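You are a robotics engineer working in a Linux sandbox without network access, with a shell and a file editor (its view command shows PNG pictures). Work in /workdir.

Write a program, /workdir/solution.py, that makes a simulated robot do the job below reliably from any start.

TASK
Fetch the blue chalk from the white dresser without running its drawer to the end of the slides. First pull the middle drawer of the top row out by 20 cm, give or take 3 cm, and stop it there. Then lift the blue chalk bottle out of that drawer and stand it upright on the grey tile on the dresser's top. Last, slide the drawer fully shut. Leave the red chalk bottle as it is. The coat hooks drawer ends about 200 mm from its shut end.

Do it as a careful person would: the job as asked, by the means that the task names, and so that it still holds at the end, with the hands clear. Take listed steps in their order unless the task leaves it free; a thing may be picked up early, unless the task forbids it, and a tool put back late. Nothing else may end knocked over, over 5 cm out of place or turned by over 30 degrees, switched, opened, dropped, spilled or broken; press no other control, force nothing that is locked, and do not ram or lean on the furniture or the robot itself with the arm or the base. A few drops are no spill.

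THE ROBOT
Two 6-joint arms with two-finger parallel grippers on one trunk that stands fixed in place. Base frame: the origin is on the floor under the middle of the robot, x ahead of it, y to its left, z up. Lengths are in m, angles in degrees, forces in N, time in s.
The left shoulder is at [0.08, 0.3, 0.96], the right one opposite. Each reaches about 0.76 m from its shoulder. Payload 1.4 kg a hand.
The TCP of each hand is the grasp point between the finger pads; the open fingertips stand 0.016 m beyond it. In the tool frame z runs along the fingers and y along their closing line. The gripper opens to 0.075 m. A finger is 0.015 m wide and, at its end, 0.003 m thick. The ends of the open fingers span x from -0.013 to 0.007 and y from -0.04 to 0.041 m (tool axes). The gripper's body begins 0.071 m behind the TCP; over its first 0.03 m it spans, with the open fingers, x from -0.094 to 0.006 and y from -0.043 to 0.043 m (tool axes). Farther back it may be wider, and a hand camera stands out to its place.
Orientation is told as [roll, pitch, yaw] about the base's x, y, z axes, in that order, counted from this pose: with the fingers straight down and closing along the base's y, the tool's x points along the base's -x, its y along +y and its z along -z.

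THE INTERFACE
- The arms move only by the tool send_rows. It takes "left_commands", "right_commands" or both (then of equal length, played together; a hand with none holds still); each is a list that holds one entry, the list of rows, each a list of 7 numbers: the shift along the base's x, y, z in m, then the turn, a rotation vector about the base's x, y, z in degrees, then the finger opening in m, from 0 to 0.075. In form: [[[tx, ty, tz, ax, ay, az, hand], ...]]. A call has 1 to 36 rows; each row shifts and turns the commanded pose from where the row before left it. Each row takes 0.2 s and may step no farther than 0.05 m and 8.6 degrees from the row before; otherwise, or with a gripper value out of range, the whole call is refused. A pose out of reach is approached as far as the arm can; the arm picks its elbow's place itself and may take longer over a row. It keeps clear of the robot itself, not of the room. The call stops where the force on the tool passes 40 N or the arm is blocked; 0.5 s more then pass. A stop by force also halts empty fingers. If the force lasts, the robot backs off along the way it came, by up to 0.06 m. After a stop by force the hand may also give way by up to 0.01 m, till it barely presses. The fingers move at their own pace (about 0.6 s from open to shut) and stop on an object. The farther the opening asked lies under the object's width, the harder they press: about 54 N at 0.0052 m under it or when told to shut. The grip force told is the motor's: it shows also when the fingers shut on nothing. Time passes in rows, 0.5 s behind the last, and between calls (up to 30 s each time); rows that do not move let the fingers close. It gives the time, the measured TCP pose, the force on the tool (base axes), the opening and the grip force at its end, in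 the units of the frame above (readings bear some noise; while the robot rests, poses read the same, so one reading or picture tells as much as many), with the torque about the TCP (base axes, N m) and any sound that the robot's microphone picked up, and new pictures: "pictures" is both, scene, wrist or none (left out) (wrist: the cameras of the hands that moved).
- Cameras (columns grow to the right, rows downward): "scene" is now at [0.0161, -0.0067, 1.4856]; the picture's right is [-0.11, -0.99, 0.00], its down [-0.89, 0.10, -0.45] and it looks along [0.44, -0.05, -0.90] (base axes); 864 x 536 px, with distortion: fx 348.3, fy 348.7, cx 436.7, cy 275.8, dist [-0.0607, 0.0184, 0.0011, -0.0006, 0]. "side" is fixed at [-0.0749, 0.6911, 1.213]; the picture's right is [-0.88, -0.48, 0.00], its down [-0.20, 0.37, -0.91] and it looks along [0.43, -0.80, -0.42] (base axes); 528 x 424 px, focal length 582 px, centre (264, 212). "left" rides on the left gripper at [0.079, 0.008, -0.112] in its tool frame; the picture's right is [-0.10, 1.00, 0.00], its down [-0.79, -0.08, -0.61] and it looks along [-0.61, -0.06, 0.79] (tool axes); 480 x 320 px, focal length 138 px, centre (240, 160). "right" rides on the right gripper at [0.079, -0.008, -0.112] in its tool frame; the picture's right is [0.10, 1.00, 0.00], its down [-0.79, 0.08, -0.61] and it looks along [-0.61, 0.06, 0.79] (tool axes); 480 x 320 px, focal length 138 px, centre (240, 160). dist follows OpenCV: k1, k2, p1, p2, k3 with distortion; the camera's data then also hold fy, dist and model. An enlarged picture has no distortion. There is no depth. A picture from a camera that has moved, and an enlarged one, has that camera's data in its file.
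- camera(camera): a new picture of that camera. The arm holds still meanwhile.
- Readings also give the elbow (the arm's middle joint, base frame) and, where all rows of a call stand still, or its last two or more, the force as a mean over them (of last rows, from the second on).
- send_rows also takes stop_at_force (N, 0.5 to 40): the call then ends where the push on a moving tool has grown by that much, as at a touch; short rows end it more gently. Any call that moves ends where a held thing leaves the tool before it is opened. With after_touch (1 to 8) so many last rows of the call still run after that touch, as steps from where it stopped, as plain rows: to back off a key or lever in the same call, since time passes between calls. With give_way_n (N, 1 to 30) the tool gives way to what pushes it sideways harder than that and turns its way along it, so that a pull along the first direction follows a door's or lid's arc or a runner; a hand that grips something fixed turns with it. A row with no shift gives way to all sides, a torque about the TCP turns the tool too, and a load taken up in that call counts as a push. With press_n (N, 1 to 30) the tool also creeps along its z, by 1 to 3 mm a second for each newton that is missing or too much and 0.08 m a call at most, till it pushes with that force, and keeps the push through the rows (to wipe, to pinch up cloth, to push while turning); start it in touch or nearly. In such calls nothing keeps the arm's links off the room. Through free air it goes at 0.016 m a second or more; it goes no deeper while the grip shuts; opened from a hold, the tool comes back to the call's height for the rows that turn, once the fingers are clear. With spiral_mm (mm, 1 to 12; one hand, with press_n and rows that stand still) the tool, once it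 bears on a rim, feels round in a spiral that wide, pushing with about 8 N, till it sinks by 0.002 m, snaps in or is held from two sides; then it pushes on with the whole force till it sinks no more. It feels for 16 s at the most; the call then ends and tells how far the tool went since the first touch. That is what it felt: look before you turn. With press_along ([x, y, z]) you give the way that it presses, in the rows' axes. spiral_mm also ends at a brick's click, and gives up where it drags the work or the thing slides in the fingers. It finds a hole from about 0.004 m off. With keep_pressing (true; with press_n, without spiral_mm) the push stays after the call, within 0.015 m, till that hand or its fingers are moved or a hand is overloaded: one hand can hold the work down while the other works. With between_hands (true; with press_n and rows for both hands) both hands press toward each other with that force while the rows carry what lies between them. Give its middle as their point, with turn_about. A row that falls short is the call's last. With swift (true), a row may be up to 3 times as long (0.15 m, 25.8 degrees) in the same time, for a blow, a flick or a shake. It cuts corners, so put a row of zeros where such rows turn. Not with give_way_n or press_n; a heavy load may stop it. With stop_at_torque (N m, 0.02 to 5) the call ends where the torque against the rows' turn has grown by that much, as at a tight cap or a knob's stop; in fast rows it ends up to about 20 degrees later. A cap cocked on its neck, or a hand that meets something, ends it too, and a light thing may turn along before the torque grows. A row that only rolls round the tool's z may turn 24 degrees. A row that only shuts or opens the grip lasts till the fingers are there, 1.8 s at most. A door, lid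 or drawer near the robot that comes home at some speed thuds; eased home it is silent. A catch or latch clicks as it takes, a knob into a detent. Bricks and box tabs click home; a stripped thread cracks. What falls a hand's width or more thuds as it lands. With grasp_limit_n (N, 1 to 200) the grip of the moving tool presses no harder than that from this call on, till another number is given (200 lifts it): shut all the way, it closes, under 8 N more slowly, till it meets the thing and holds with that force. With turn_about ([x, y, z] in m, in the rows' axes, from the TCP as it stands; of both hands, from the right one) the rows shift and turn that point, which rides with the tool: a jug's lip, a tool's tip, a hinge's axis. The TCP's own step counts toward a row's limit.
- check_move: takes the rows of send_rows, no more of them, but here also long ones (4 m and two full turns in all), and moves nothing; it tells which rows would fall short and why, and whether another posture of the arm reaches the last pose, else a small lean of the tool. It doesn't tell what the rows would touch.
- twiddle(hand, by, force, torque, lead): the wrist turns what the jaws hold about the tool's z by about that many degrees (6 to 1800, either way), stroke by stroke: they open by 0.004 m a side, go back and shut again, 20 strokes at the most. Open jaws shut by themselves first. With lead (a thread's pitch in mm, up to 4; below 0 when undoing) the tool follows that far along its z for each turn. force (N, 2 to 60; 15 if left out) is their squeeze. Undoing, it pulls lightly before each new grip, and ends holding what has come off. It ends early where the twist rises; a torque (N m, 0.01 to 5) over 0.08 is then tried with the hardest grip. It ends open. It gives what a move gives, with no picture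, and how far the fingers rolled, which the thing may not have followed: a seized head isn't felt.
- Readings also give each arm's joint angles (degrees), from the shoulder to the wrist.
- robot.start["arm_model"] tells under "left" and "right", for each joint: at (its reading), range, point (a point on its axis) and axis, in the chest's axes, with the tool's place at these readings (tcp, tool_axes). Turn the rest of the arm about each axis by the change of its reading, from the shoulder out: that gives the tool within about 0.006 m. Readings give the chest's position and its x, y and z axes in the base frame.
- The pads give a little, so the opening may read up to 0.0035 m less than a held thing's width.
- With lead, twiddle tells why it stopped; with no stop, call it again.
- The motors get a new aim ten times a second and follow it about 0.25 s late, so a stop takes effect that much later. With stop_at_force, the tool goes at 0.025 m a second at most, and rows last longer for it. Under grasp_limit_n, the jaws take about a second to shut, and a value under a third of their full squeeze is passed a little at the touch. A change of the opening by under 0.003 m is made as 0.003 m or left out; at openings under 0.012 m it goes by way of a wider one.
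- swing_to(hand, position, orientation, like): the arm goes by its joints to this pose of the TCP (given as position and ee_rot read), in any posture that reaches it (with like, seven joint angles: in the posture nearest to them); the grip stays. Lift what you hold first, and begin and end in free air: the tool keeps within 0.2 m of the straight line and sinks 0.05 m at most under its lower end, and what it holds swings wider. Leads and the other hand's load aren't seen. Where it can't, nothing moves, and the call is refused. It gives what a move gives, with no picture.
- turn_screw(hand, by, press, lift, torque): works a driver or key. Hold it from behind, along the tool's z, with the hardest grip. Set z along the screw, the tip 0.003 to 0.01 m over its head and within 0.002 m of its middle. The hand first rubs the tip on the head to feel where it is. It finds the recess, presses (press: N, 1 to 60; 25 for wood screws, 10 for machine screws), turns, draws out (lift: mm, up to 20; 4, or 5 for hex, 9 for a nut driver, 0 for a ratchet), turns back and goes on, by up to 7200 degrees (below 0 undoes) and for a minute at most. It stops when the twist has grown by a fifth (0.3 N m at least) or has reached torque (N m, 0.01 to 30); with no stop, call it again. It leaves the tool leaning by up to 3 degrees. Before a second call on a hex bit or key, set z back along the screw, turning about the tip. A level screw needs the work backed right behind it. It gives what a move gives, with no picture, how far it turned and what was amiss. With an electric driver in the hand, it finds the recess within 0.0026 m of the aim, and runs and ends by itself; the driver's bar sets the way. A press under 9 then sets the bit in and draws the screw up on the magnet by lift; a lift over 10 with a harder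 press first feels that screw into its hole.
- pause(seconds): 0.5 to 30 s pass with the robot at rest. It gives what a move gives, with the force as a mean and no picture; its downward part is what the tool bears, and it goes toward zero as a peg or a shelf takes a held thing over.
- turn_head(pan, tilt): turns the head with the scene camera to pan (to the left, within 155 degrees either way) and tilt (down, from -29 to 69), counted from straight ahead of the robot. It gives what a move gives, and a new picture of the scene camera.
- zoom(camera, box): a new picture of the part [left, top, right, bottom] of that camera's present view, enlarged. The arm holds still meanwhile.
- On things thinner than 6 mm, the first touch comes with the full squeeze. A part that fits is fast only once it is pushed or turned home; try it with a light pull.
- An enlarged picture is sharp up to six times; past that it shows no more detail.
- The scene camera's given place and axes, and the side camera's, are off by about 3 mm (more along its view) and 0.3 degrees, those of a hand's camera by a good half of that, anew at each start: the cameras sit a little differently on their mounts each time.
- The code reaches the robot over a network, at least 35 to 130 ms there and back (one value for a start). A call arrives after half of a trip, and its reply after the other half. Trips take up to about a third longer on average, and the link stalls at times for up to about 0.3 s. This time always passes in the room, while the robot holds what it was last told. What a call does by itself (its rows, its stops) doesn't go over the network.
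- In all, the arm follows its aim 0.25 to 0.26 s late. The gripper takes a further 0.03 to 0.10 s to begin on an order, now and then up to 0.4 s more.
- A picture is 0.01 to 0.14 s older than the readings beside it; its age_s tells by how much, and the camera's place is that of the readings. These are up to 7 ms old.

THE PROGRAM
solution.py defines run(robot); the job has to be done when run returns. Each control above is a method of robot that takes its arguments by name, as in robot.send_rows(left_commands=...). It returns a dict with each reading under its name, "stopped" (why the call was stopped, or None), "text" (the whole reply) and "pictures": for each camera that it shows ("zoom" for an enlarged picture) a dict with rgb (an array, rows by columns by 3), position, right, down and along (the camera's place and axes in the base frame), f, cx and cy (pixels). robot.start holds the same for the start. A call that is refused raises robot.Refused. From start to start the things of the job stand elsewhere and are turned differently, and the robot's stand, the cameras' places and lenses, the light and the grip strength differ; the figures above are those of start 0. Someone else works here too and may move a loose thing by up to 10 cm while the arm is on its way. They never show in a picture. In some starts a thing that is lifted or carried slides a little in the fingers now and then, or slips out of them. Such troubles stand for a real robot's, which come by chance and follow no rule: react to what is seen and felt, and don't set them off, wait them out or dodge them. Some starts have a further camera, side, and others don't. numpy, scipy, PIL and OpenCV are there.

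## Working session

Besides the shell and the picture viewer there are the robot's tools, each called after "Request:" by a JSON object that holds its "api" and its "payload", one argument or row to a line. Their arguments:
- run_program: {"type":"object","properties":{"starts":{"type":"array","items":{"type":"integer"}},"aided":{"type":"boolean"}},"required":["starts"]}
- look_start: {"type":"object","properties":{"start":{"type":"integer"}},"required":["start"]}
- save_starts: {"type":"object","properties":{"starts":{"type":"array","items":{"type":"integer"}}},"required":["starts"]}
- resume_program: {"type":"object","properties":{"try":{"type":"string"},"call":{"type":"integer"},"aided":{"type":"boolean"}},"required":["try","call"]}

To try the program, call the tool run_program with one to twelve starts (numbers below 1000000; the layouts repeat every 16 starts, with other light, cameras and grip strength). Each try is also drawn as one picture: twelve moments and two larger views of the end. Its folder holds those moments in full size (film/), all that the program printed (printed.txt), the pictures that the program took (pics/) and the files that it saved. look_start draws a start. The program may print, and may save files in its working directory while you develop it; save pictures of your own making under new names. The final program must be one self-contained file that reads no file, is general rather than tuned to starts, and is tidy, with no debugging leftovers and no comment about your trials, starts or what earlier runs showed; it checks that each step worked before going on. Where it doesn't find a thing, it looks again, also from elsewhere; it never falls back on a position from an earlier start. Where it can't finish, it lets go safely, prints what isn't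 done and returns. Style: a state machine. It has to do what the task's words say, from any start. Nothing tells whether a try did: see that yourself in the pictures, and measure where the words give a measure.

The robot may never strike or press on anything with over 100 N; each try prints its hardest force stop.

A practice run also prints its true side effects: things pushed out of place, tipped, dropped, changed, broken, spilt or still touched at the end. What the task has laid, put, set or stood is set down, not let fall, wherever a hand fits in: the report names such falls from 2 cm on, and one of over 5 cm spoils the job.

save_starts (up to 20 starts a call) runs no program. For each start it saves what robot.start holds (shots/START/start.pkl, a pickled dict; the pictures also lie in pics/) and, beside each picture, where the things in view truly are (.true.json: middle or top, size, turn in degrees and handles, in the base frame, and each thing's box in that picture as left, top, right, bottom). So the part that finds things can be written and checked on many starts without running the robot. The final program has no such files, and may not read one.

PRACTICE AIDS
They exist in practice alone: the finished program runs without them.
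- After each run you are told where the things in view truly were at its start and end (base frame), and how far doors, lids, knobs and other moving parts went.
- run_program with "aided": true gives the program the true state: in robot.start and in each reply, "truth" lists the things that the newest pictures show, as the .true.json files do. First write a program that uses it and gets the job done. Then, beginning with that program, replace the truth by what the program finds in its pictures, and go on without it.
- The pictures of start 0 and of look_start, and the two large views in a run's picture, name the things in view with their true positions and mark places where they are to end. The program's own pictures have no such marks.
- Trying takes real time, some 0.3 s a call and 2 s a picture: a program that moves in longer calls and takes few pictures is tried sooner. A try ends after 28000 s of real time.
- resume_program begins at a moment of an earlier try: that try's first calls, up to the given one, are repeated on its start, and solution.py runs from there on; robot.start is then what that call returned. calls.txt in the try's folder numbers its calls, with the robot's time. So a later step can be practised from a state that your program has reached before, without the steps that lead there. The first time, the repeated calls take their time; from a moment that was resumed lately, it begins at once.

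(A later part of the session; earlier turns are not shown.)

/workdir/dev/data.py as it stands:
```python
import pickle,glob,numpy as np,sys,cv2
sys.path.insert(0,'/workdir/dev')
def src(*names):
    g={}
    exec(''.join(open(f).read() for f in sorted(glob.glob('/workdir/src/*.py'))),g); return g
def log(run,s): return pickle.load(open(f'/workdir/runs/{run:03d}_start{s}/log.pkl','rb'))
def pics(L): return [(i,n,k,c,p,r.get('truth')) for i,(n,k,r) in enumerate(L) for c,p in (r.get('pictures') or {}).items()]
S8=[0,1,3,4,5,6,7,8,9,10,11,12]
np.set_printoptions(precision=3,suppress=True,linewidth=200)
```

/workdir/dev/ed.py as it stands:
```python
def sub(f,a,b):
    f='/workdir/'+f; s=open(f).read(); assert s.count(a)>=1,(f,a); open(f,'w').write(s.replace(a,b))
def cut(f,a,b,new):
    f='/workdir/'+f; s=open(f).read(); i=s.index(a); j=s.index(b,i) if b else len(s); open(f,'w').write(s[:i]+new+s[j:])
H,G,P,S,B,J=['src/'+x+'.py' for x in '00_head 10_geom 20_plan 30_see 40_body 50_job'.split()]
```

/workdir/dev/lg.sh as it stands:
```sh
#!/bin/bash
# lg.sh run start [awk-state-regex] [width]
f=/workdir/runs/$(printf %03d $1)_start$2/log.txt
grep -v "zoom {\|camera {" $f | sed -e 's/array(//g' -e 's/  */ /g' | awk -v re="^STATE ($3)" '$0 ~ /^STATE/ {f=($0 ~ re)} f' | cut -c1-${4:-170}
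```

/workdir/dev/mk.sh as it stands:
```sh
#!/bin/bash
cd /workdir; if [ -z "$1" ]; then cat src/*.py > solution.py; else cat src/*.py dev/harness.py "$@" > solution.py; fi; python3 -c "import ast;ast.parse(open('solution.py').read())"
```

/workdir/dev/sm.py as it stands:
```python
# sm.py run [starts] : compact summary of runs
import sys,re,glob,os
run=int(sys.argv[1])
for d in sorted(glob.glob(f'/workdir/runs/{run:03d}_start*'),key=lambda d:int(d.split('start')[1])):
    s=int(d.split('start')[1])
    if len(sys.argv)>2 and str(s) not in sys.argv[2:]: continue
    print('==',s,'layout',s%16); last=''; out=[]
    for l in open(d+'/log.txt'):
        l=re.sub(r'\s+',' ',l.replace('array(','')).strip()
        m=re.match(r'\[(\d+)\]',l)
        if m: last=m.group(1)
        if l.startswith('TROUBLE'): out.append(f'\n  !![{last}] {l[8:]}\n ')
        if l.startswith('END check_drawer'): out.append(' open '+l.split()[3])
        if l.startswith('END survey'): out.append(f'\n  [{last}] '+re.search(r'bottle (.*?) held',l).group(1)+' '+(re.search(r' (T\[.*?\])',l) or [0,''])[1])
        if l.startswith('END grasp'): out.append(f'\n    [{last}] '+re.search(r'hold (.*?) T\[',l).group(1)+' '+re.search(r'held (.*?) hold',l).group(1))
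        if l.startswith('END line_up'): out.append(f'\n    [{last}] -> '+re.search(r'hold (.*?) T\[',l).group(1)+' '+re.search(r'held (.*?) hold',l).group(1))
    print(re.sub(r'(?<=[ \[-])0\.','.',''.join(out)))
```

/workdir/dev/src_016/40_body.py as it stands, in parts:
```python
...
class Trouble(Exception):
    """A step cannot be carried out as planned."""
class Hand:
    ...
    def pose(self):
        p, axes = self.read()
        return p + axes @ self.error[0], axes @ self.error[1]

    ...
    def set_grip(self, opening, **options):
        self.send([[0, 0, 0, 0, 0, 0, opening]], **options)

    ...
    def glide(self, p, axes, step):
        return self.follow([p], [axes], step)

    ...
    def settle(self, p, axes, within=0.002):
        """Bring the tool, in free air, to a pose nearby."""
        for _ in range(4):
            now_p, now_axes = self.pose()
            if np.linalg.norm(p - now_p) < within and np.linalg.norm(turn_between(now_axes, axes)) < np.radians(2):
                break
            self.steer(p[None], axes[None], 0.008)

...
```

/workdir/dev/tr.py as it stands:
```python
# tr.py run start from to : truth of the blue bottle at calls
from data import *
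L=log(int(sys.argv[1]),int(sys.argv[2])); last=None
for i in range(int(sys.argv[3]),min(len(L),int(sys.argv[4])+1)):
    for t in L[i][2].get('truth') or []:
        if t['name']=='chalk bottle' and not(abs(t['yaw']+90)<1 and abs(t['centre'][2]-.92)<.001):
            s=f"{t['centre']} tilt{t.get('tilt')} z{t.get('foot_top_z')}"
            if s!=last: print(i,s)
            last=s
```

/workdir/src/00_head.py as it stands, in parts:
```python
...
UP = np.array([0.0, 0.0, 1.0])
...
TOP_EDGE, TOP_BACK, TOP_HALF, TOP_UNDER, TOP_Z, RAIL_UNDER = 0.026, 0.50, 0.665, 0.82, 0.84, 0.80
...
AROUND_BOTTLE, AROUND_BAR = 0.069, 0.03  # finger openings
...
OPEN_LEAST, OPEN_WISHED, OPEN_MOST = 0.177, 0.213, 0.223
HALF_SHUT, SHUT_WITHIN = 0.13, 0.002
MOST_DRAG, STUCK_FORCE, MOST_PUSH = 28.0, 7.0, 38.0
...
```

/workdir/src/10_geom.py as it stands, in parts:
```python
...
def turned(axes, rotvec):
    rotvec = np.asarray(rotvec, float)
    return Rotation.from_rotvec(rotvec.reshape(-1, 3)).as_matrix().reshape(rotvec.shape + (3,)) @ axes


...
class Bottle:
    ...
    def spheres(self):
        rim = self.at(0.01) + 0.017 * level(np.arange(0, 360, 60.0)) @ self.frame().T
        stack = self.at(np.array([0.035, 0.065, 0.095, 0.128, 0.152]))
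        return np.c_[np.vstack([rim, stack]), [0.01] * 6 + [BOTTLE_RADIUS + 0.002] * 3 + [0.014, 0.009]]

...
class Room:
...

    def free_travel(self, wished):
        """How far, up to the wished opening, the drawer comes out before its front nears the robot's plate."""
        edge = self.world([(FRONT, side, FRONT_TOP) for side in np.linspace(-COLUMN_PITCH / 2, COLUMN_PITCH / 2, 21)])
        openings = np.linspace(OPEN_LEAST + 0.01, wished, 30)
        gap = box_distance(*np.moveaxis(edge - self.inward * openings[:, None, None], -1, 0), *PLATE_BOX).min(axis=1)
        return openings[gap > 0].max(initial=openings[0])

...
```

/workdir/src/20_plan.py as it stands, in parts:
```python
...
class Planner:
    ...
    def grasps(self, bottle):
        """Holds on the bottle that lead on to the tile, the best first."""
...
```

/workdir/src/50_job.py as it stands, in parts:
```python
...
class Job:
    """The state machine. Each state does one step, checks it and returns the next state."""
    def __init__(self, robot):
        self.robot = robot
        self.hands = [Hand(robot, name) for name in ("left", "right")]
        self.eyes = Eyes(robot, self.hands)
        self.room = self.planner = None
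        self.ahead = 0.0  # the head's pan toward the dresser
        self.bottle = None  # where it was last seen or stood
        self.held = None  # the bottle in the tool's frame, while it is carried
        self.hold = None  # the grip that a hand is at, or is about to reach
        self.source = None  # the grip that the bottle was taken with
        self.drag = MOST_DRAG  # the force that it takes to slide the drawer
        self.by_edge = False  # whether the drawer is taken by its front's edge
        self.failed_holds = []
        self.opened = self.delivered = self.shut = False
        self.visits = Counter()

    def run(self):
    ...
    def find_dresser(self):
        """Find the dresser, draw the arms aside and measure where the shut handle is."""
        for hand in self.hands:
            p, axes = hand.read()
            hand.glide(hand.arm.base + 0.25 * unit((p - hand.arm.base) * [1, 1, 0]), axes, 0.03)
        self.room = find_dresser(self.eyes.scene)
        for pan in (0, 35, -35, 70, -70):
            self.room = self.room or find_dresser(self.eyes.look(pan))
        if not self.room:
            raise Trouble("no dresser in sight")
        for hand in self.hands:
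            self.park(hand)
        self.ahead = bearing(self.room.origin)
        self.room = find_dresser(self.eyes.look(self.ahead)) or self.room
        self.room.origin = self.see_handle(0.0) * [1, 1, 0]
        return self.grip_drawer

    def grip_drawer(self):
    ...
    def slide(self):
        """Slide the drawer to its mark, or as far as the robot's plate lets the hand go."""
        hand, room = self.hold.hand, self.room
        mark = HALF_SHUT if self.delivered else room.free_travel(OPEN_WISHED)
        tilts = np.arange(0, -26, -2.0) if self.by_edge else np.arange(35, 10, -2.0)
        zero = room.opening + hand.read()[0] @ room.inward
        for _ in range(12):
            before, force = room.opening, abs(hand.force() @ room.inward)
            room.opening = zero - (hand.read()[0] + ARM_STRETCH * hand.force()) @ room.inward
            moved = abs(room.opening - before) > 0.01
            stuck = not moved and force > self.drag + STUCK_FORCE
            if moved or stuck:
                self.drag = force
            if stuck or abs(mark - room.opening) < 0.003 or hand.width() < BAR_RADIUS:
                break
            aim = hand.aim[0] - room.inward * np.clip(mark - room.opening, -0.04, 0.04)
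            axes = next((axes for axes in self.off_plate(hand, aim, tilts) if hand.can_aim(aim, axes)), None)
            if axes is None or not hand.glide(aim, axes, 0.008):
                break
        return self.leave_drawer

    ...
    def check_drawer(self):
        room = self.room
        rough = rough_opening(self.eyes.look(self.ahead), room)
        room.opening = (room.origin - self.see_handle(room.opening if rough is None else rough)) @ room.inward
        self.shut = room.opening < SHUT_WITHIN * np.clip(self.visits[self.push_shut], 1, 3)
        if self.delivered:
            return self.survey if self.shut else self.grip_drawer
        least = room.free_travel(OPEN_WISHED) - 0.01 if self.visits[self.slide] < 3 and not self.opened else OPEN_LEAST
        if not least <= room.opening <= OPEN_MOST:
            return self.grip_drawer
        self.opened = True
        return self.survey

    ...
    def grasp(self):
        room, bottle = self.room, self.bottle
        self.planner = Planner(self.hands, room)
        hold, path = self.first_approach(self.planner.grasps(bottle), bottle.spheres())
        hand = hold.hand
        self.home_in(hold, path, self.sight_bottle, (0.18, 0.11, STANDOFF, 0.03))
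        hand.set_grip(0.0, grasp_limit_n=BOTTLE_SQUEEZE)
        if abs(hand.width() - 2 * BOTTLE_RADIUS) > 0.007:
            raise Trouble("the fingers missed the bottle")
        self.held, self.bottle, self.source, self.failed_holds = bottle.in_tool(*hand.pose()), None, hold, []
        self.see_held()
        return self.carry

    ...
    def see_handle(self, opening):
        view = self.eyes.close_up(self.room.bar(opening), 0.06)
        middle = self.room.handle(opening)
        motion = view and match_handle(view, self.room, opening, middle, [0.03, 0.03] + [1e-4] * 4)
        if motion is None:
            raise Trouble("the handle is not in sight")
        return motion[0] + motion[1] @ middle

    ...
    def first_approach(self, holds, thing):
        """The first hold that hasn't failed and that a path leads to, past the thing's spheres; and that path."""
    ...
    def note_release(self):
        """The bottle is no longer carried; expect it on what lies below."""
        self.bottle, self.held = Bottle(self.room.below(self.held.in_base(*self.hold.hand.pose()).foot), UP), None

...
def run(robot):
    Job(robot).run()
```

```bash
cd /workdir; python3 - <<'E'
import sys; sys.path.insert(0,'dev')
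from ed import *
sub(J,'mark = HALF_SHUT if self.delivered else room.free_travel(OPEN_WISHED)','mark = HALF_SHUT if self.delivered else self.mark')
sub(J,'least = room.free_travel(OPEN_WISHED) - 0.01 if','least = self.mark - 0.01 if')
sub(J,'''        self.room.origin = self.see_handle(0.0) * [1, 1, 0]
''','''        self.room.origin = self.see_handle(0.0) * [1, 1, 0]
        self.mark = self.room.free_travel()
''')
sub(G,'def free_travel(self, wished):','def free_travel(self):')
sub(G,'OPEN_LEAST + 0.01, wished','OPEN_LEAST + 0.01, OPEN_WISHED')
sub(J,'''        self.drag = MOST_DRAG ''','''        self.mark = OPEN_WISHED  # how far the drawer is to stand out
        self.drag = MOST_DRAG ''')
sub(J,'''        hold, path = self.first_approach(self.planner.grasps(bottle), bottle.spheres())
''','''        holds = self.planner.grasps(bottle)
        if not holds and bottle.foot[2] < TOP_UNDER and room.opening < OPEN_MOST - 0.01:
            self.mark = min(room.opening + 0.01, OPEN_MOST - 0.004)
            return self.grip_drawer
        hold, path = self.first_approach(holds, bottle.spheres())
''')
E
cat > dev/topple.py <<'E'

def go(robot,job):
    carry=Job.carry; state={'n':0}
    def sab(self):
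        state['n']+=1
        if state['n']>1: return carry(self)
        hand=self.hold.hand; p,axes=hand.pose()
        hand.settle(p+0.012*UP,axes,0.005)
        tilt=np.degrees(np.arccos(-axes[2,2])); d=np.radians(32 if tilt>42 else -32)
        hand.glide(hand.aim[0],turned(hand.aim[1],axes[:,1]*d),0.01)
        hand.set_grip(AROUND_BOTTLE)
        hand.glide(hand.aim[0]+0.03*UP,turned(hand.aim[1],-axes[:,1]*d),0.01)
        raise Trouble('sabotage')
    sab.__name__='carry'; Job.carry=sab
    rec=Job.recover
    def rec2(self):
        if state['n']==1 and self.held: self.note_release()
        return rec(self)
    Job.recover=rec2
    job.run()
E
dev/mk.sh dev/topple.py
```

```text
(no output)
```

Request:
{"api": "run_program", "payload": {
  "starts": [2,11,0],
  "aided": true
}}

```text
start 2: the program ran to its end; ended at 427 s after 294 calls; force stops 0; side effects: none; picture: runs/017_start2/film.png
truly, at the start (base frame, m): coat hooks drawer middle [0.697, 0.0, 0.645], slid to 0.0 (shut 0.0, open 0.32); floor tile middle [0.658, 0.041, 0.844], turned -24.0 degrees; chalk bottle middle [0.669, -0.22, 0.92], turned -90.0 degrees; paint tin middle [0.661, 0.421, 0.901], turned -92.0 degrees; wall tile middle [0.646, -0.478, 0.85], turned -89.0 degrees; wall tile middle [0.646, -0.48, 0.864], turned -91.0 degrees; wall tile middle [0.646, -0.481, 0.857], turned -91.0 degrees; wall tile middle [0.646, -0.479, 0.843], turned -90.0 degrees; wood filler tub middle [0.66, 0.562, 0.882], turned -88.0 degrees; wall tile middle [0.736, -0.479, 0.857], turned -94.0 degrees; wall tile middle [0.735, -0.481, 0.864], turned -89.0 degrees; wall tile middle [0.736, -0.478, 0.85], turned -87.0 degrees; wall tile middle [0.736, -0.482, 0.843],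 turned -94.0 degrees; bulbs drawer middle [0.697, -0.436, 0.645], slid to 0.0 (shut 0.0, open 0.32); paint tin middle [0.784, 0.42, 0.901], turned -86.0 degrees; rosettes drawer middle [0.697, 0.436, 0.645], slid to 0.0 (shut 0.0, open 0.32)
truly, at the end (base frame, m): coat hooks drawer middle [0.697, 0.0, 0.645], slid to 0.0 (shut 0.0, open 0.32); chalk bottle middle [0.666, 0.04, 0.929], turned 108.0 degrees; floor tile middle [0.66, 0.041, 0.844], turned -23.0 degrees; wall tile middle [0.646, -0.48, 0.864], turned -91.0 degrees; wall tile middle [0.646, -0.481, 0.857], turned -91.0 degrees; wall tile middle [0.646, -0.478, 0.85], turned -89.0 degrees; wall tile middle [0.646, -0.479, 0.843], turned -90.0 degrees; paint tin middle [0.661, 0.421, 0.901], turned -92.0 degrees; wood filler tub middle [0.66, 0.562, 0.882], turned -88.0 degrees
truly, parts that move: coat hooks drawer slides from 0 (shut) to 320 (open) mm: 0 at the start, 0 to 212.6 on the way, 0 at the end; bulbs drawer slides from 0 (shut) to 320 (open) mm: 0 at the start, 0 to 0 on the way, 0 at the end; rosettes drawer slides from 0 (shut) to 320 (open) mm: 0 at the start, 0 to 0 on the way, 0 at the end; spare drawer slides from 0 (shut) to 320 (open) mm: 0 at the start, 0 to 0 on the way, 0 at the end
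carry: sabotage
grasp: the thing is not where it was
Done: the blue chalk stands on the tile and the drawer is shut.

start 11: the program ran to its end; ended at 151 s after 126 calls; force stops 0; side effects: chalk tipped; chalk was dropped, not set down; chalk bottle was let fall 7 cm into its place; picture: runs/017_start11/film.png
truly, at the start (base frame, m): coat hooks drawer middle [0.747, -0.05, 0.645], slid to 0.0 (shut 0.0, open 0.32); floor tile middle [0.661, 0.132, 0.844], turned 114.0 degrees; paint tin middle [0.711, 0.371, 0.901], turned -92.0 degrees; wall tile middle [0.696, -0.528, 0.85], turned -89.0 degrees; wall tile middle [0.696, -0.53, 0.864], turned -91.0 degrees; wood filler tub middle [0.71, 0.512, 0.882], turned -88.0 degrees; wall tile middle [0.696, -0.529, 0.843], turned -90.0 degrees; wall tile middle [0.696, -0.531, 0.857], turned -91.0 degrees; rosettes drawer middle [0.747, 0.386, 0.645], slid to 0.0 (shut 0.0, open 0.32); chalk bottle middle [0.77, -0.08, 0.92], turned -90.0 degrees; paint tin middle [0.834, 0.37, 0.901], turned -86.0 degrees
truly, at the end (base frame, m): coat hooks drawer middle [0.53, -0.05, 0.645], slid to 0.2167 (shut 0.0, open 0.32); chalk bottle middle [0.567, -0.118, 0.619], turned -158.0 degrees; floor tile middle [0.661, 0.132, 0.844], turned 114.0 degrees
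truly, parts that move: coat hooks drawer slides from 0 (shut) to 320 (open) mm: 0 at the start, 0 to 216.7 on the way, 216.7 at the end; rosettes drawer slides from 0 (shut) to 320 (open) mm: 0 at the start, 0 to 0 on the way, 0 at the end; spare drawer slides from 0 (shut) to 320 (open) mm: 0 at the start, 0 to 0 on the way, 0 at the end
carry: sabotage
grasp: no clear way for the hand
grasp: no clear way for the hand
grasp: no clear way for the hand
grasp: no clear way for the hand
grasp: no clear way for the hand
grasp: no clear way for the hand
grasp: no clear way for the hand
grasp: no clear way for the hand
grasp: no clear way for the hand
grasp: no clear way for the hand
grasp: no clear way for the hand
Too many attempts at: check_drawer.
Not done: stand the blue chalk on the tile; shut the drawer; check the result.

start 0: the program ran to its end; ended at 179 s after 150 calls; force stops 0; side effects: chalk tipped; chalk was dropped, not set down; chalk bottle was let fall 7 cm into its place; picture: runs/017_start0/film.png
truly, at the start (base frame, m): coat hooks drawer middle [0.647, 0.05, 0.645], slid to 0.0 (shut 0.0, open 0.32); floor tile middle [0.595, -0.063, 0.844], turned -4.0 degrees; wall tile middle [0.596, -0.43, 0.864], turned -91.0 degrees; wall tile middle [0.596, -0.428, 0.85], turned -89.0 degrees; wall tile middle [0.596, -0.431, 0.857], turned -91.0 degrees; wall tile middle [0.596, -0.429, 0.843], turned -90.0 degrees; chalk bottle middle [0.67, -0.303, 0.92], turned -90.0 degrees; paint tin middle [0.611, 0.471, 0.901], turned -92.0 degrees; wall tile middle [0.685, -0.431, 0.864], turned -89.0 degrees; wall tile middle [0.686, -0.429, 0.857], turned -94.0 degrees; wall tile middle [0.686, -0.428, 0.85], turned -87.0 degrees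; wall tile middle [0.686, -0.432, 0.843], turned -94.0 degrees; bulbs drawer middle [0.647, -0.386, 0.645], slid to 0.0 (shut 0.0, open 0.32); wood filler tub middle [0.61, 0.612, 0.882], turned -88.0 degrees; paint tin middle [0.734, 0.47, 0.901], turned -86.0 degrees; rosettes drawer middle [0.647, 0.486, 0.645], slid to 0.0 (shut 0.0, open 0.32)
truly, at the end (base frame, m): coat hooks drawer middle [0.432, 0.05, 0.645], slid to 0.2147 (shut 0.0, open 0.32); chalk bottle middle [0.424, 0.161, 0.62], turned -10.0 degrees; floor tile middle [0.595, -0.063, 0.844], turned -4.0 degrees; wall tile middle [0.596, -0.43, 0.864], turned -91.0 degrees; wall tile middle [0.596, -0.431, 0.857], turned -91.0 degrees; wall tile middle [0.596, -0.428, 0.85], turned -89.0 degrees; wall tile middle [0.596, -0.429, 0.843], turned -90.0 degrees; paint tin middle [0.611, 0.471, 0.901], turned -92.0 degrees; wood filler tub middle [0.61, 0.612, 0.882], turned -88.0 degrees; chalk bottle middle [0.67, -0.303, 0.92], turned -90.0 degrees; wall tile middle [0.685, -0.431, 0.864], turned -89.0 degrees; wall tile middle [0.686, -0.429, 0.857], turned -94.0 degrees; wall tile middle [0.686, -0.428, 0.85], turned -87.0 degrees; wall tile middle [0.686, -0.432, 0.843], turned -94.0 degrees
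truly, parts that move: coat hooks drawer slides from 0 (shut) to 320 (open) mm: 0 at the start, 0 to 214.8 on the way, 214.7 at the end; bulbs drawer slides from 0 (shut) to 320 (open) mm: 0 at the start, 0 to 0 on the way, 0 at the end; rosettes drawer slides from 0 (shut) to 320 (open) mm: 0 at the start, 0 to 0 on the way, 0 at the end; spare drawer slides from 0 (shut) to 320 (open) mm: 0 at the start, 0 to 0 on the way, 0 at the end
carry: sabotage
grasp: no clear way for the hand
grasp: no clear way for the hand
grasp: no clear way for the hand
grasp: no clear way for the hand
grasp: no clear way for the hand
grasp: no clear way for the hand
grasp: no clear way for the hand
grasp: no clear way for the hand
grasp: no clear way for the hand
grasp: no clear way for the hand
Too many attempts at: check_drawer.
Not done: stand the blue chalk on the tile; shut the drawer; check the result.
```

```bash
cd /workdir; python3 dev/sm.py 17 | awk '!seen[substr($0,10,60)]++' | cut -c1-200; cd dev; for s in 2 11 0; do echo $s; python3 tr.py 17 $s 60 100 | tail -4; done
```

```text
== 0 layout 0
 open .1972 open .2148
  [71] B[.4067 .0957 .593 ][-. . 1.] T[ .595 -.0598 .849 ]
    [90] H right [.407 .096 .665] az82 t50 way30 B[.0566 .0012 .0456][-.768 -.001 -.641] open .2148
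  [110] B[.4135 .0884 .6185][.171 .985 . ] T[ .595 -.0598 .849 ]
  !![110] grasp no clear way for the hand
  open .2148
  [116] B[.4132 .091 .6185][.167 .986 . ] T[ .595 -.0598 .849 ]
  open .2147
  [122] B[.4133 .0909 .6185][.165 .986 . ] T[ .595 -.0598 .849 ]
  [126] B[.4135 .0882 .6185][.171 .985 . ] T[ .595 -.0598 .849 ]
  [130] B[.4138 .0881 .6185][.168 .986 . ] T[ .595 -.0598 .849 ]
  [134] B[.4136 .0881 .6185][.169 .986 . ] T[ .595 -.0598 .849 ]
  [142] B[.4138 .088 .6185][.168 .986 . ] T[ .595 -.0598 .849 ]
  [150] B[.4137 .088 .6185][.167 .986 . ] T[ .595 -.0598 .849 ]
 
== 2 layout 2
 open .2134
  [50] B[.418 .0295 .593 ][ . -. 1.] T[.6574 .038 .849 ]
    [67] H right [.418 .03 .705] az98 t65 way30 B[.0992 . .0496][-.897 . -.442] open .2134
  [88] B[.4288 .1175 .6185][ .053 -.999 . ] T[.6574 .038 .849 ]
    [109] H right [.434 .019 .619] az-87 t-30 way60 B[.0876 . .0507][-.867 -. -.498]
    [127] -> H right [.67 .045 .962] az30 t76 way60 B[.1147 . .0072][-.968 -. -.25 ]
  [145] B[.7115 .0572 .8745][-.92 -.391 -. ] T[.6574 .038 .849 ]
  !![155] grasp the thing is not where it was
  open .2134
  [163] B[.7116 .0572 .8745][-.921 -.391 -. ] T[.6574 .038 .849 ]
    [180] H right [.62 .019 .875] az23 t90 way90 B[ .0014 -.0008 .0978][-.001 .003 -1. ]
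    [190] -> H right [ .45 -.033 .692] az109 t-3 way30 B[-.0026 -. .0989][ .05 . -.999]
  [209] B[ .4456 -.0411 .593 ][. . 1.] T[.6574 .038 .849 ]
    [225] H left [ .446 -.041 .692] az-83 t55 way30 B[ .08 -. .0567][-.803 . -.595]
    [236] -> H left [.656 .039 .947] az-24 t55 way60 B[ .0798 -. .0577][-.819 . -.573]
  [253] B[.667 .0346 .849 ][ . -. 1.] T[.6574 .038 .849 ] open .0001
  [294] B[.667 .0347 .849 ][ . -. 1.] T[.6574 .038 .849 ]
== 11 layout 11
 open .2187
  [46] B[ .5303 -.0731 .593 ][-. . 1.] T[.6591 .1245 .849 ]
    [66] H left [ .53 -.073 .665] az-60 t50 way30 B[ .0558 -. .0452][-.766 . -.643] open .2187
  [86] B[ .5231 -.0603 .6185][ .542 -.841 -. ] T[.6591 .1245 .849 ]
  !![86] grasp no clear way for the hand
  open .2187
  [90] B[ .5231 -.0603 .6185][ .541 -.841 -. ] T[.6591 .1245 .849 ]
  [94] B[ .5232 -.0603 .6185][ .541 -.841 -. ] T[.6591 .1245 .849 ]
  [102] B[ .5232 -.0603 .6185][ .541 -.841 -. ] T[.6591 .1245 .849 ]
  [110] B[ .5233 -.0603 .6185][ .541 -.841 -. ] T[.6591 .1245 .849 ]
  [118] B[ .5232 -.0602 .6185][ .541 -.841 -. ] T[.6591 .1245 .849 ]
  [122] B[ .5232 -.0603 .6185][ .54 -.841 -. ] T[.6591 .1245 .849 ]
  [126] B[ .5233 -.0603 .6185][ .54 -.841 -. ] T[.6591 .1245 .849 ]
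2
71 [0.418, 0.034, 0.684] tilt1 z[0.604, 0.764]
72 [0.426, 0.022, 0.702] tilt30 z[0.617, 0.788]
73 [0.43, 0.082, 0.619] tilt90 z[0.583, 0.654]
74 [0.432, 0.082, 0.62] tilt90 z[0.584, 0.655]
11
68 [0.524, -0.06, 0.674] tilt2 z[0.593, 0.755]
70 [0.526, -0.062, 0.676] tilt2 z[0.596, 0.757]
71 [0.527, -0.063, 0.691] tilt25 z[0.607, 0.776]
72 [0.567, -0.118, 0.619] tilt90 z[0.593, 0.644]
0
94 [0.406, 0.09, 0.682] tilt1 z[0.602, 0.762]
95 [0.414, 0.098, 0.7] tilt30 z[0.616, 0.785]
96 [0.413, 0.163, 0.619] tilt90 z[0.583, 0.654]
97 [0.424, 0.161, 0.62] tilt90 z[0.584, 0.655]
```

```bash
cd /workdir; dev/lg.sh 17 0 'slide' 190 | grep ' n[0-9]\|END' | sed -e 's/.* d\[/d[/' -e 's/ a\[.*-> / /' -e 's/\] \[.*lag/] lag/' | cut -c1-90; dev/lg.sh 17 2 'line_up|set_down' 170 | head -26; cd dev; python3 tr.py 17 2 109 140;  python3 ov.py 17 2 109 110 125 126 127 145 155
```

```text
d[-40. 0. 0.] lag [-21. 1. -1.] F [10.1, -1.6, 0.7] w 0.0098 54.2 
d[-40. 0. 0.] lag [-21. -0. -2.] F [9.6, -0.6, -0.7] w 0.0098 54.3 
d[-40. 0. 0.] lag [-19. -1. -3.] F [9.2, 0.2, -0.2] w 0.0098 54.6 
d[-40. 0. 0.] lag [-19. -2. -4.] F [8.9, 0.3, -0.6] w 0.0098 54.1 
d[-40. 0. 0.] lag [-27. -4. -5.] F [8.0, 2.5, 0.7] w 0.0098 54.3 
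d[-40. 0. 0.] lag [-38. -5. -8.] F [9.7, 2.1, -0.9] w 0.0098 53.9 
 END slide opening 0.1966 bottle None held None hold H left [0.466 0.053 0.701] az-90 t-0 
d[-16. 0. 0.] lag [-16. 2. -3.] F [9.6, -3.5, 2.0] w 0.0188 54.3 
d[-16. 0. 0.] lag [-17. 1. -3.] F [10.2, -2.0, 0.9] w 0.0188 54.2 
 END slide opening 0.2119 bottle None held None hold H left [0.311 0.053 0.787] az-90 t-0 
STATE line_up cpu21
 SEE match_bottle (B[0.6435 0.0349 0.8793][0.017 0.005 1. ], B[0.598 0.0113 0.8783][0.283 0.07 0.956])
 [126] turn_head {'pan': -0.49186487974999127, 'tilt': 57.0}
 SEE survey_top T[0.6574 0.038 0.849 ]
 SEE match_bottle (B[0.5988 0.0097 0.8783][0.248 0.135 0.959], B[ 0.6051 -0.0009 0.8768][0.214 0.237 0.948])
 ERR [([-5.8, 0.6, 1.8]), [-0.2, 1.8, -6.3]))]
 END line_up opening 0.2134 bottle None held B[0.1147 0. 0.0072][-0.968 -0. -0.25 ] hold H right [0.67 0.045 0.962] az30 t76 way60 T[0.6574 0.038 0.849 ] err [([-5.8, 0.6
STATE set_down cpu21
 [128] t183.8 r n12 d[24. 10. 23.] a[ 14. -12. -2.] g0.000 -> [0.6721, 0.0456, 0.9791] [22.4, -75.0, 6.0] lag [ 5. 8. 37.] F [7.0, 3.7, -1.5] w 0.0507 31.4 
 [129] t185.4 r n5 d[-5. -2. 17.] a[ 1. -1. 0.] g0.000 -> [0.6702, 0.045, 0.9946] [25.3, -76.0, 3.1] lag [ 2. 7. 39.] F [7.0, 4.3, -3.6] w 0.0507 31.2 
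 [130] t187.1 r n6 d[ -3. -1. -21.] a[0. 0. 0.] g0.000 -> [0.6662, 0.0433, 0.9792] [26.9, -76.6, 1.5] lag [ 3. 7. 33.] F [7.7, 5.4, -0.6] w 0.0504 31.1 
 [131] t188.5 r n4 d[ 1. 0. -11.] a[-0. 1. 0.] g0.000 -> [0.6666, 0.0429, 0.9782] [27.8, -76.8, 0.7] lag [ 4. 8. 24.] F [-3.0, -1.3, -0.7] w 0.0504 30.5 
 [132] t189.8 r n4 d[ 0. 0. -5.] a[0. 0. 0.] g0.000 -> [0.6667, 0.0433, 0.9781] [28.4, -77.0, 0.0] lag [ 4. 8. 19.] F [2.3, 0.8, -0.3] w 0.0504 30.6 
 [133] t191.7 r n4 d[ 0. 0. -5.] a[0. 0. 0.] g0.000 -> [0.6671, 0.0437, 0.9778] [30.3, -77.5, -1.4] lag [ 4. 7. 14.] F [2.8, 1.9, 1.2] w 0.0502 34.5 
 [134] t193.1 r n4 d[ 0. 0. -5.] a[0. 0. 0.] g0.000 -> [0.6673, 0.0438, 0.9774] [31.5, -77.9, -2.6] lag [4. 7. 9.] F [2.9, 1.5, 0.7] w 0.0502 34.1 
 [135] t194.4 r n4 d[0. 0. 6.] a[0. 0. 0.] g0.000 -> [0.6672, 0.0438, 0.9777] [31.5, -77.9, -2.6] lag [ 4. 7. 15.] F [0.7, 0.1, -1.2] w 0.0502 33.9 
 ERR [([14.2, -1.6, 5.5]), [-0.2, 1.8, -6.3]))]
 [136] t195.3 r n1 d[0. 0. 0.] a[0. 0. 0.] g0.069 -> [0.6675, 0.0439, 0.9788] [32.0, -78.1, -3.1] lag [ 3. 7. 14.] F [-1.8, -0.7, -0.8] w 0.0694 0.2 ['heard: thud']
 [137] t196.7 r n4 d[-7. -4. 4.] a[-0. 0. -0.] g0.069 -> [0.6644, 0.0421, 0.9872] [34.9, -78.9, -6.0] lag [-0. 5. 10.] F [7.8, 5.6, -0.8] w 0.0694 0.2 
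 [138] t198.1 r n4 d[-13. -7. 2.] a[-1. 1. 0.] g0.069 -> [0.652, 0.0353, 0.9904] [33.1, -78.4, -4.2] lag [-1. 5. 9.] F [5.8, 3.0, 0.2] w 0.0694 0.1 
 [139] t199.6 r n5 d[-14. -8. 8.] a[-0. 0. 0.] g0.069 -> [0.6382, 0.0274, 0.9986] [32.0, -78.1, -3.1] lag [-1. 5. 9.] F [5.8, 4.1, 0.0] w 0.0694 0.0 
 [140] t201.2 r n5 d[-16. -9. 10.] a[0. 0. 0.] g0.069 -> [0.6216, 0.0181, 1.0097] [31.8, -78.0, -2.9] lag [-0. 5. 8.] F [4.1, 1.5, -0.5] w 0.0694 0.1 
 [141] t203.2 r n7 d[-62. -77. -4.] a[ 1. 12. -9.] g0.069 -> [0.5617, -0.0558, 1.0127] [32.0, -67.3, -12.1] lag [-2. 2. 1.] F [4.8, 2.8, 0.5] w 0.0694 0.0 
 [142] t206.4 r n13 d[-180. -239. -28.] a[ 2. 37. -30.] g0.069 -> [0.3823, -0.2988, 0.9866] [15.3, -32.2, -30.7] lag [-2. 6. -1.] F [1.3, 0.5, -0.6] w 0.0694 0.0 
 [143] t208.9 r n10 d[-128. -164. -18.] a[ 2. 25. -21.] g0.069 -> [0.2517, -0.4611, 0.9687] [1.1, -11.6, -45.9] lag [-0. 4. -1.] F [-0.7, 3.3, -1.5] w 0.0694 0.0 
 END set_down opening 0.2134 bottle B[0.6548 0.037 0.849 ][0. 0. 1.] held None hold None T[0.6574 0.038 0.849 ] err []
109 [0.432, 0.082, 0.619] tilt90 z[0.583, 0.655]
110 [0.428, 0.08, 0.619] tilt90 z[0.583, 0.655]
111 [0.424, 0.076, 0.62] tilt91 z[0.582, 0.658]
112 [0.426, 0.077, 0.622] tilt91 z[0.584, 0.659]
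113 [0.432, 0.081, 0.627] tilt91 z[0.591, 0.664]
114 [0.43, 0.071, 0.646] tilt89 z[0.609, 0.683]
115 [0.428, 0.05, 0.657] tilt90 z[0.621, 0.693]
116 [0.427, 0.041, 0.673] tilt90 z[0.637, 0.709]
117 [0.424, 0.04, 0.689] tilt90 z[0.653, 0.726]
118 [0.424, 0.036, 0.705] tilt90 z[0.669, 0.741]
119 [0.422, 0.034, 0.72] tilt90 z[0.684, 0.756]
120 [0.419, 0.03, 0.734] tilt90 z[0.698, 0.77]
121 [0.421, 0.019, 0.786] tilt90 z[0.75, 0.822]
122 [0.432, 0.024, 0.882] tilt103 z[0.832, 0.932]
123 [0.496, 0.007, 0.918] tilt152 z[0.833, 1.002]
124 [0.613, 0.014, 0.914] tilt146 z[0.827, 1.0]
125 [0.614, 0.014, 0.914] tilt146 z[0.828, 1.001]
128 [0.638, 0.03, 0.918] tilt146 z[0.832, 1.004]
129 [0.638, 0.03, 0.933] tilt147 z[0.847, 1.019]
130 [0.634, 0.028, 0.918] tilt147 z[0.832, 1.004]
134 [0.634, 0.029, 0.918] tilt147 z[0.832, 1.004]
136 [0.638, 0.031, 0.875] tilt90 z[0.84, 0.91]
```

View /workdir/dev/a.png

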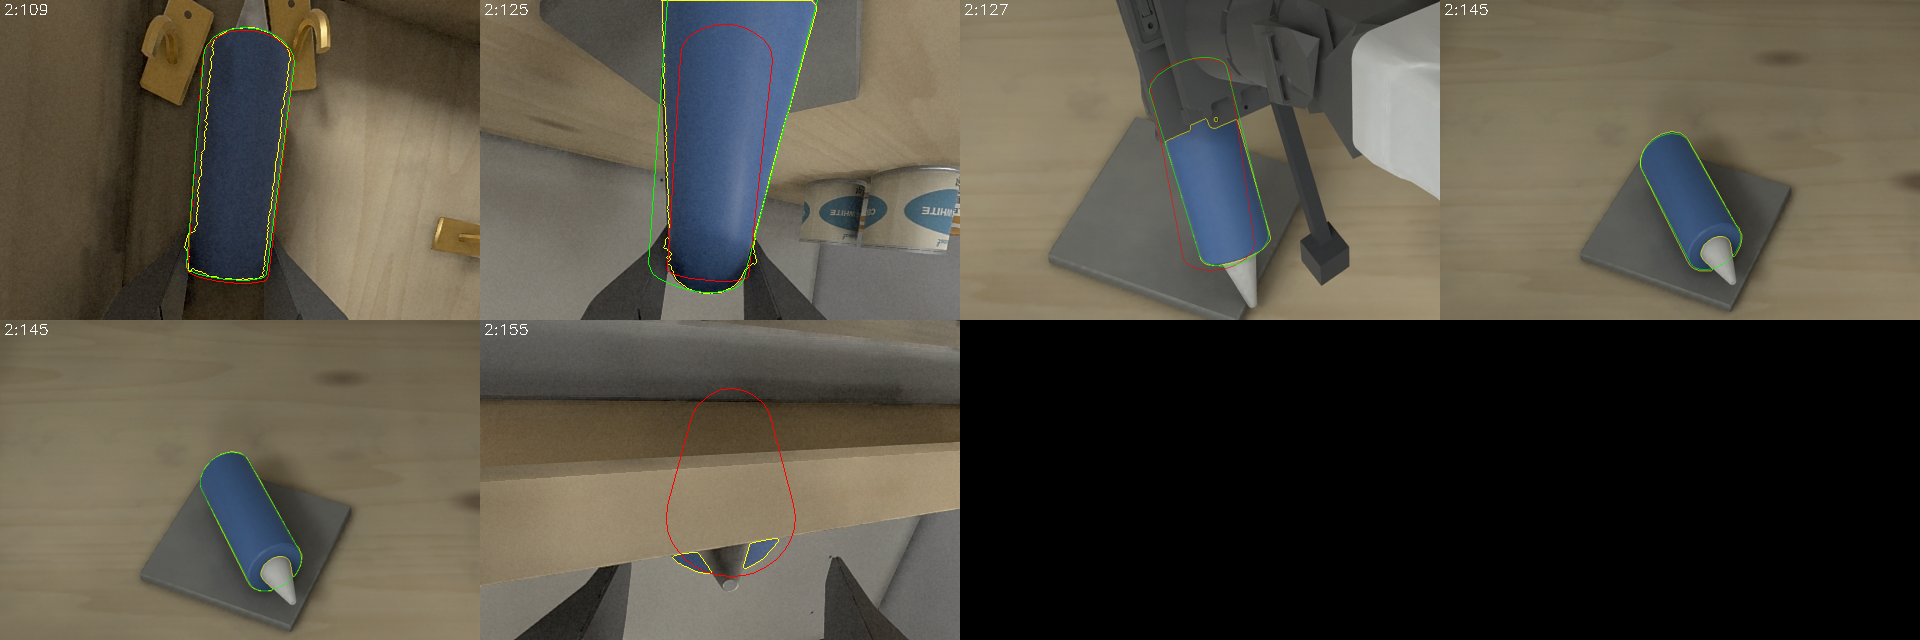

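```bash
cd /workdir; dev/mk.sh dev/none.py
```

```text
(no output)
```

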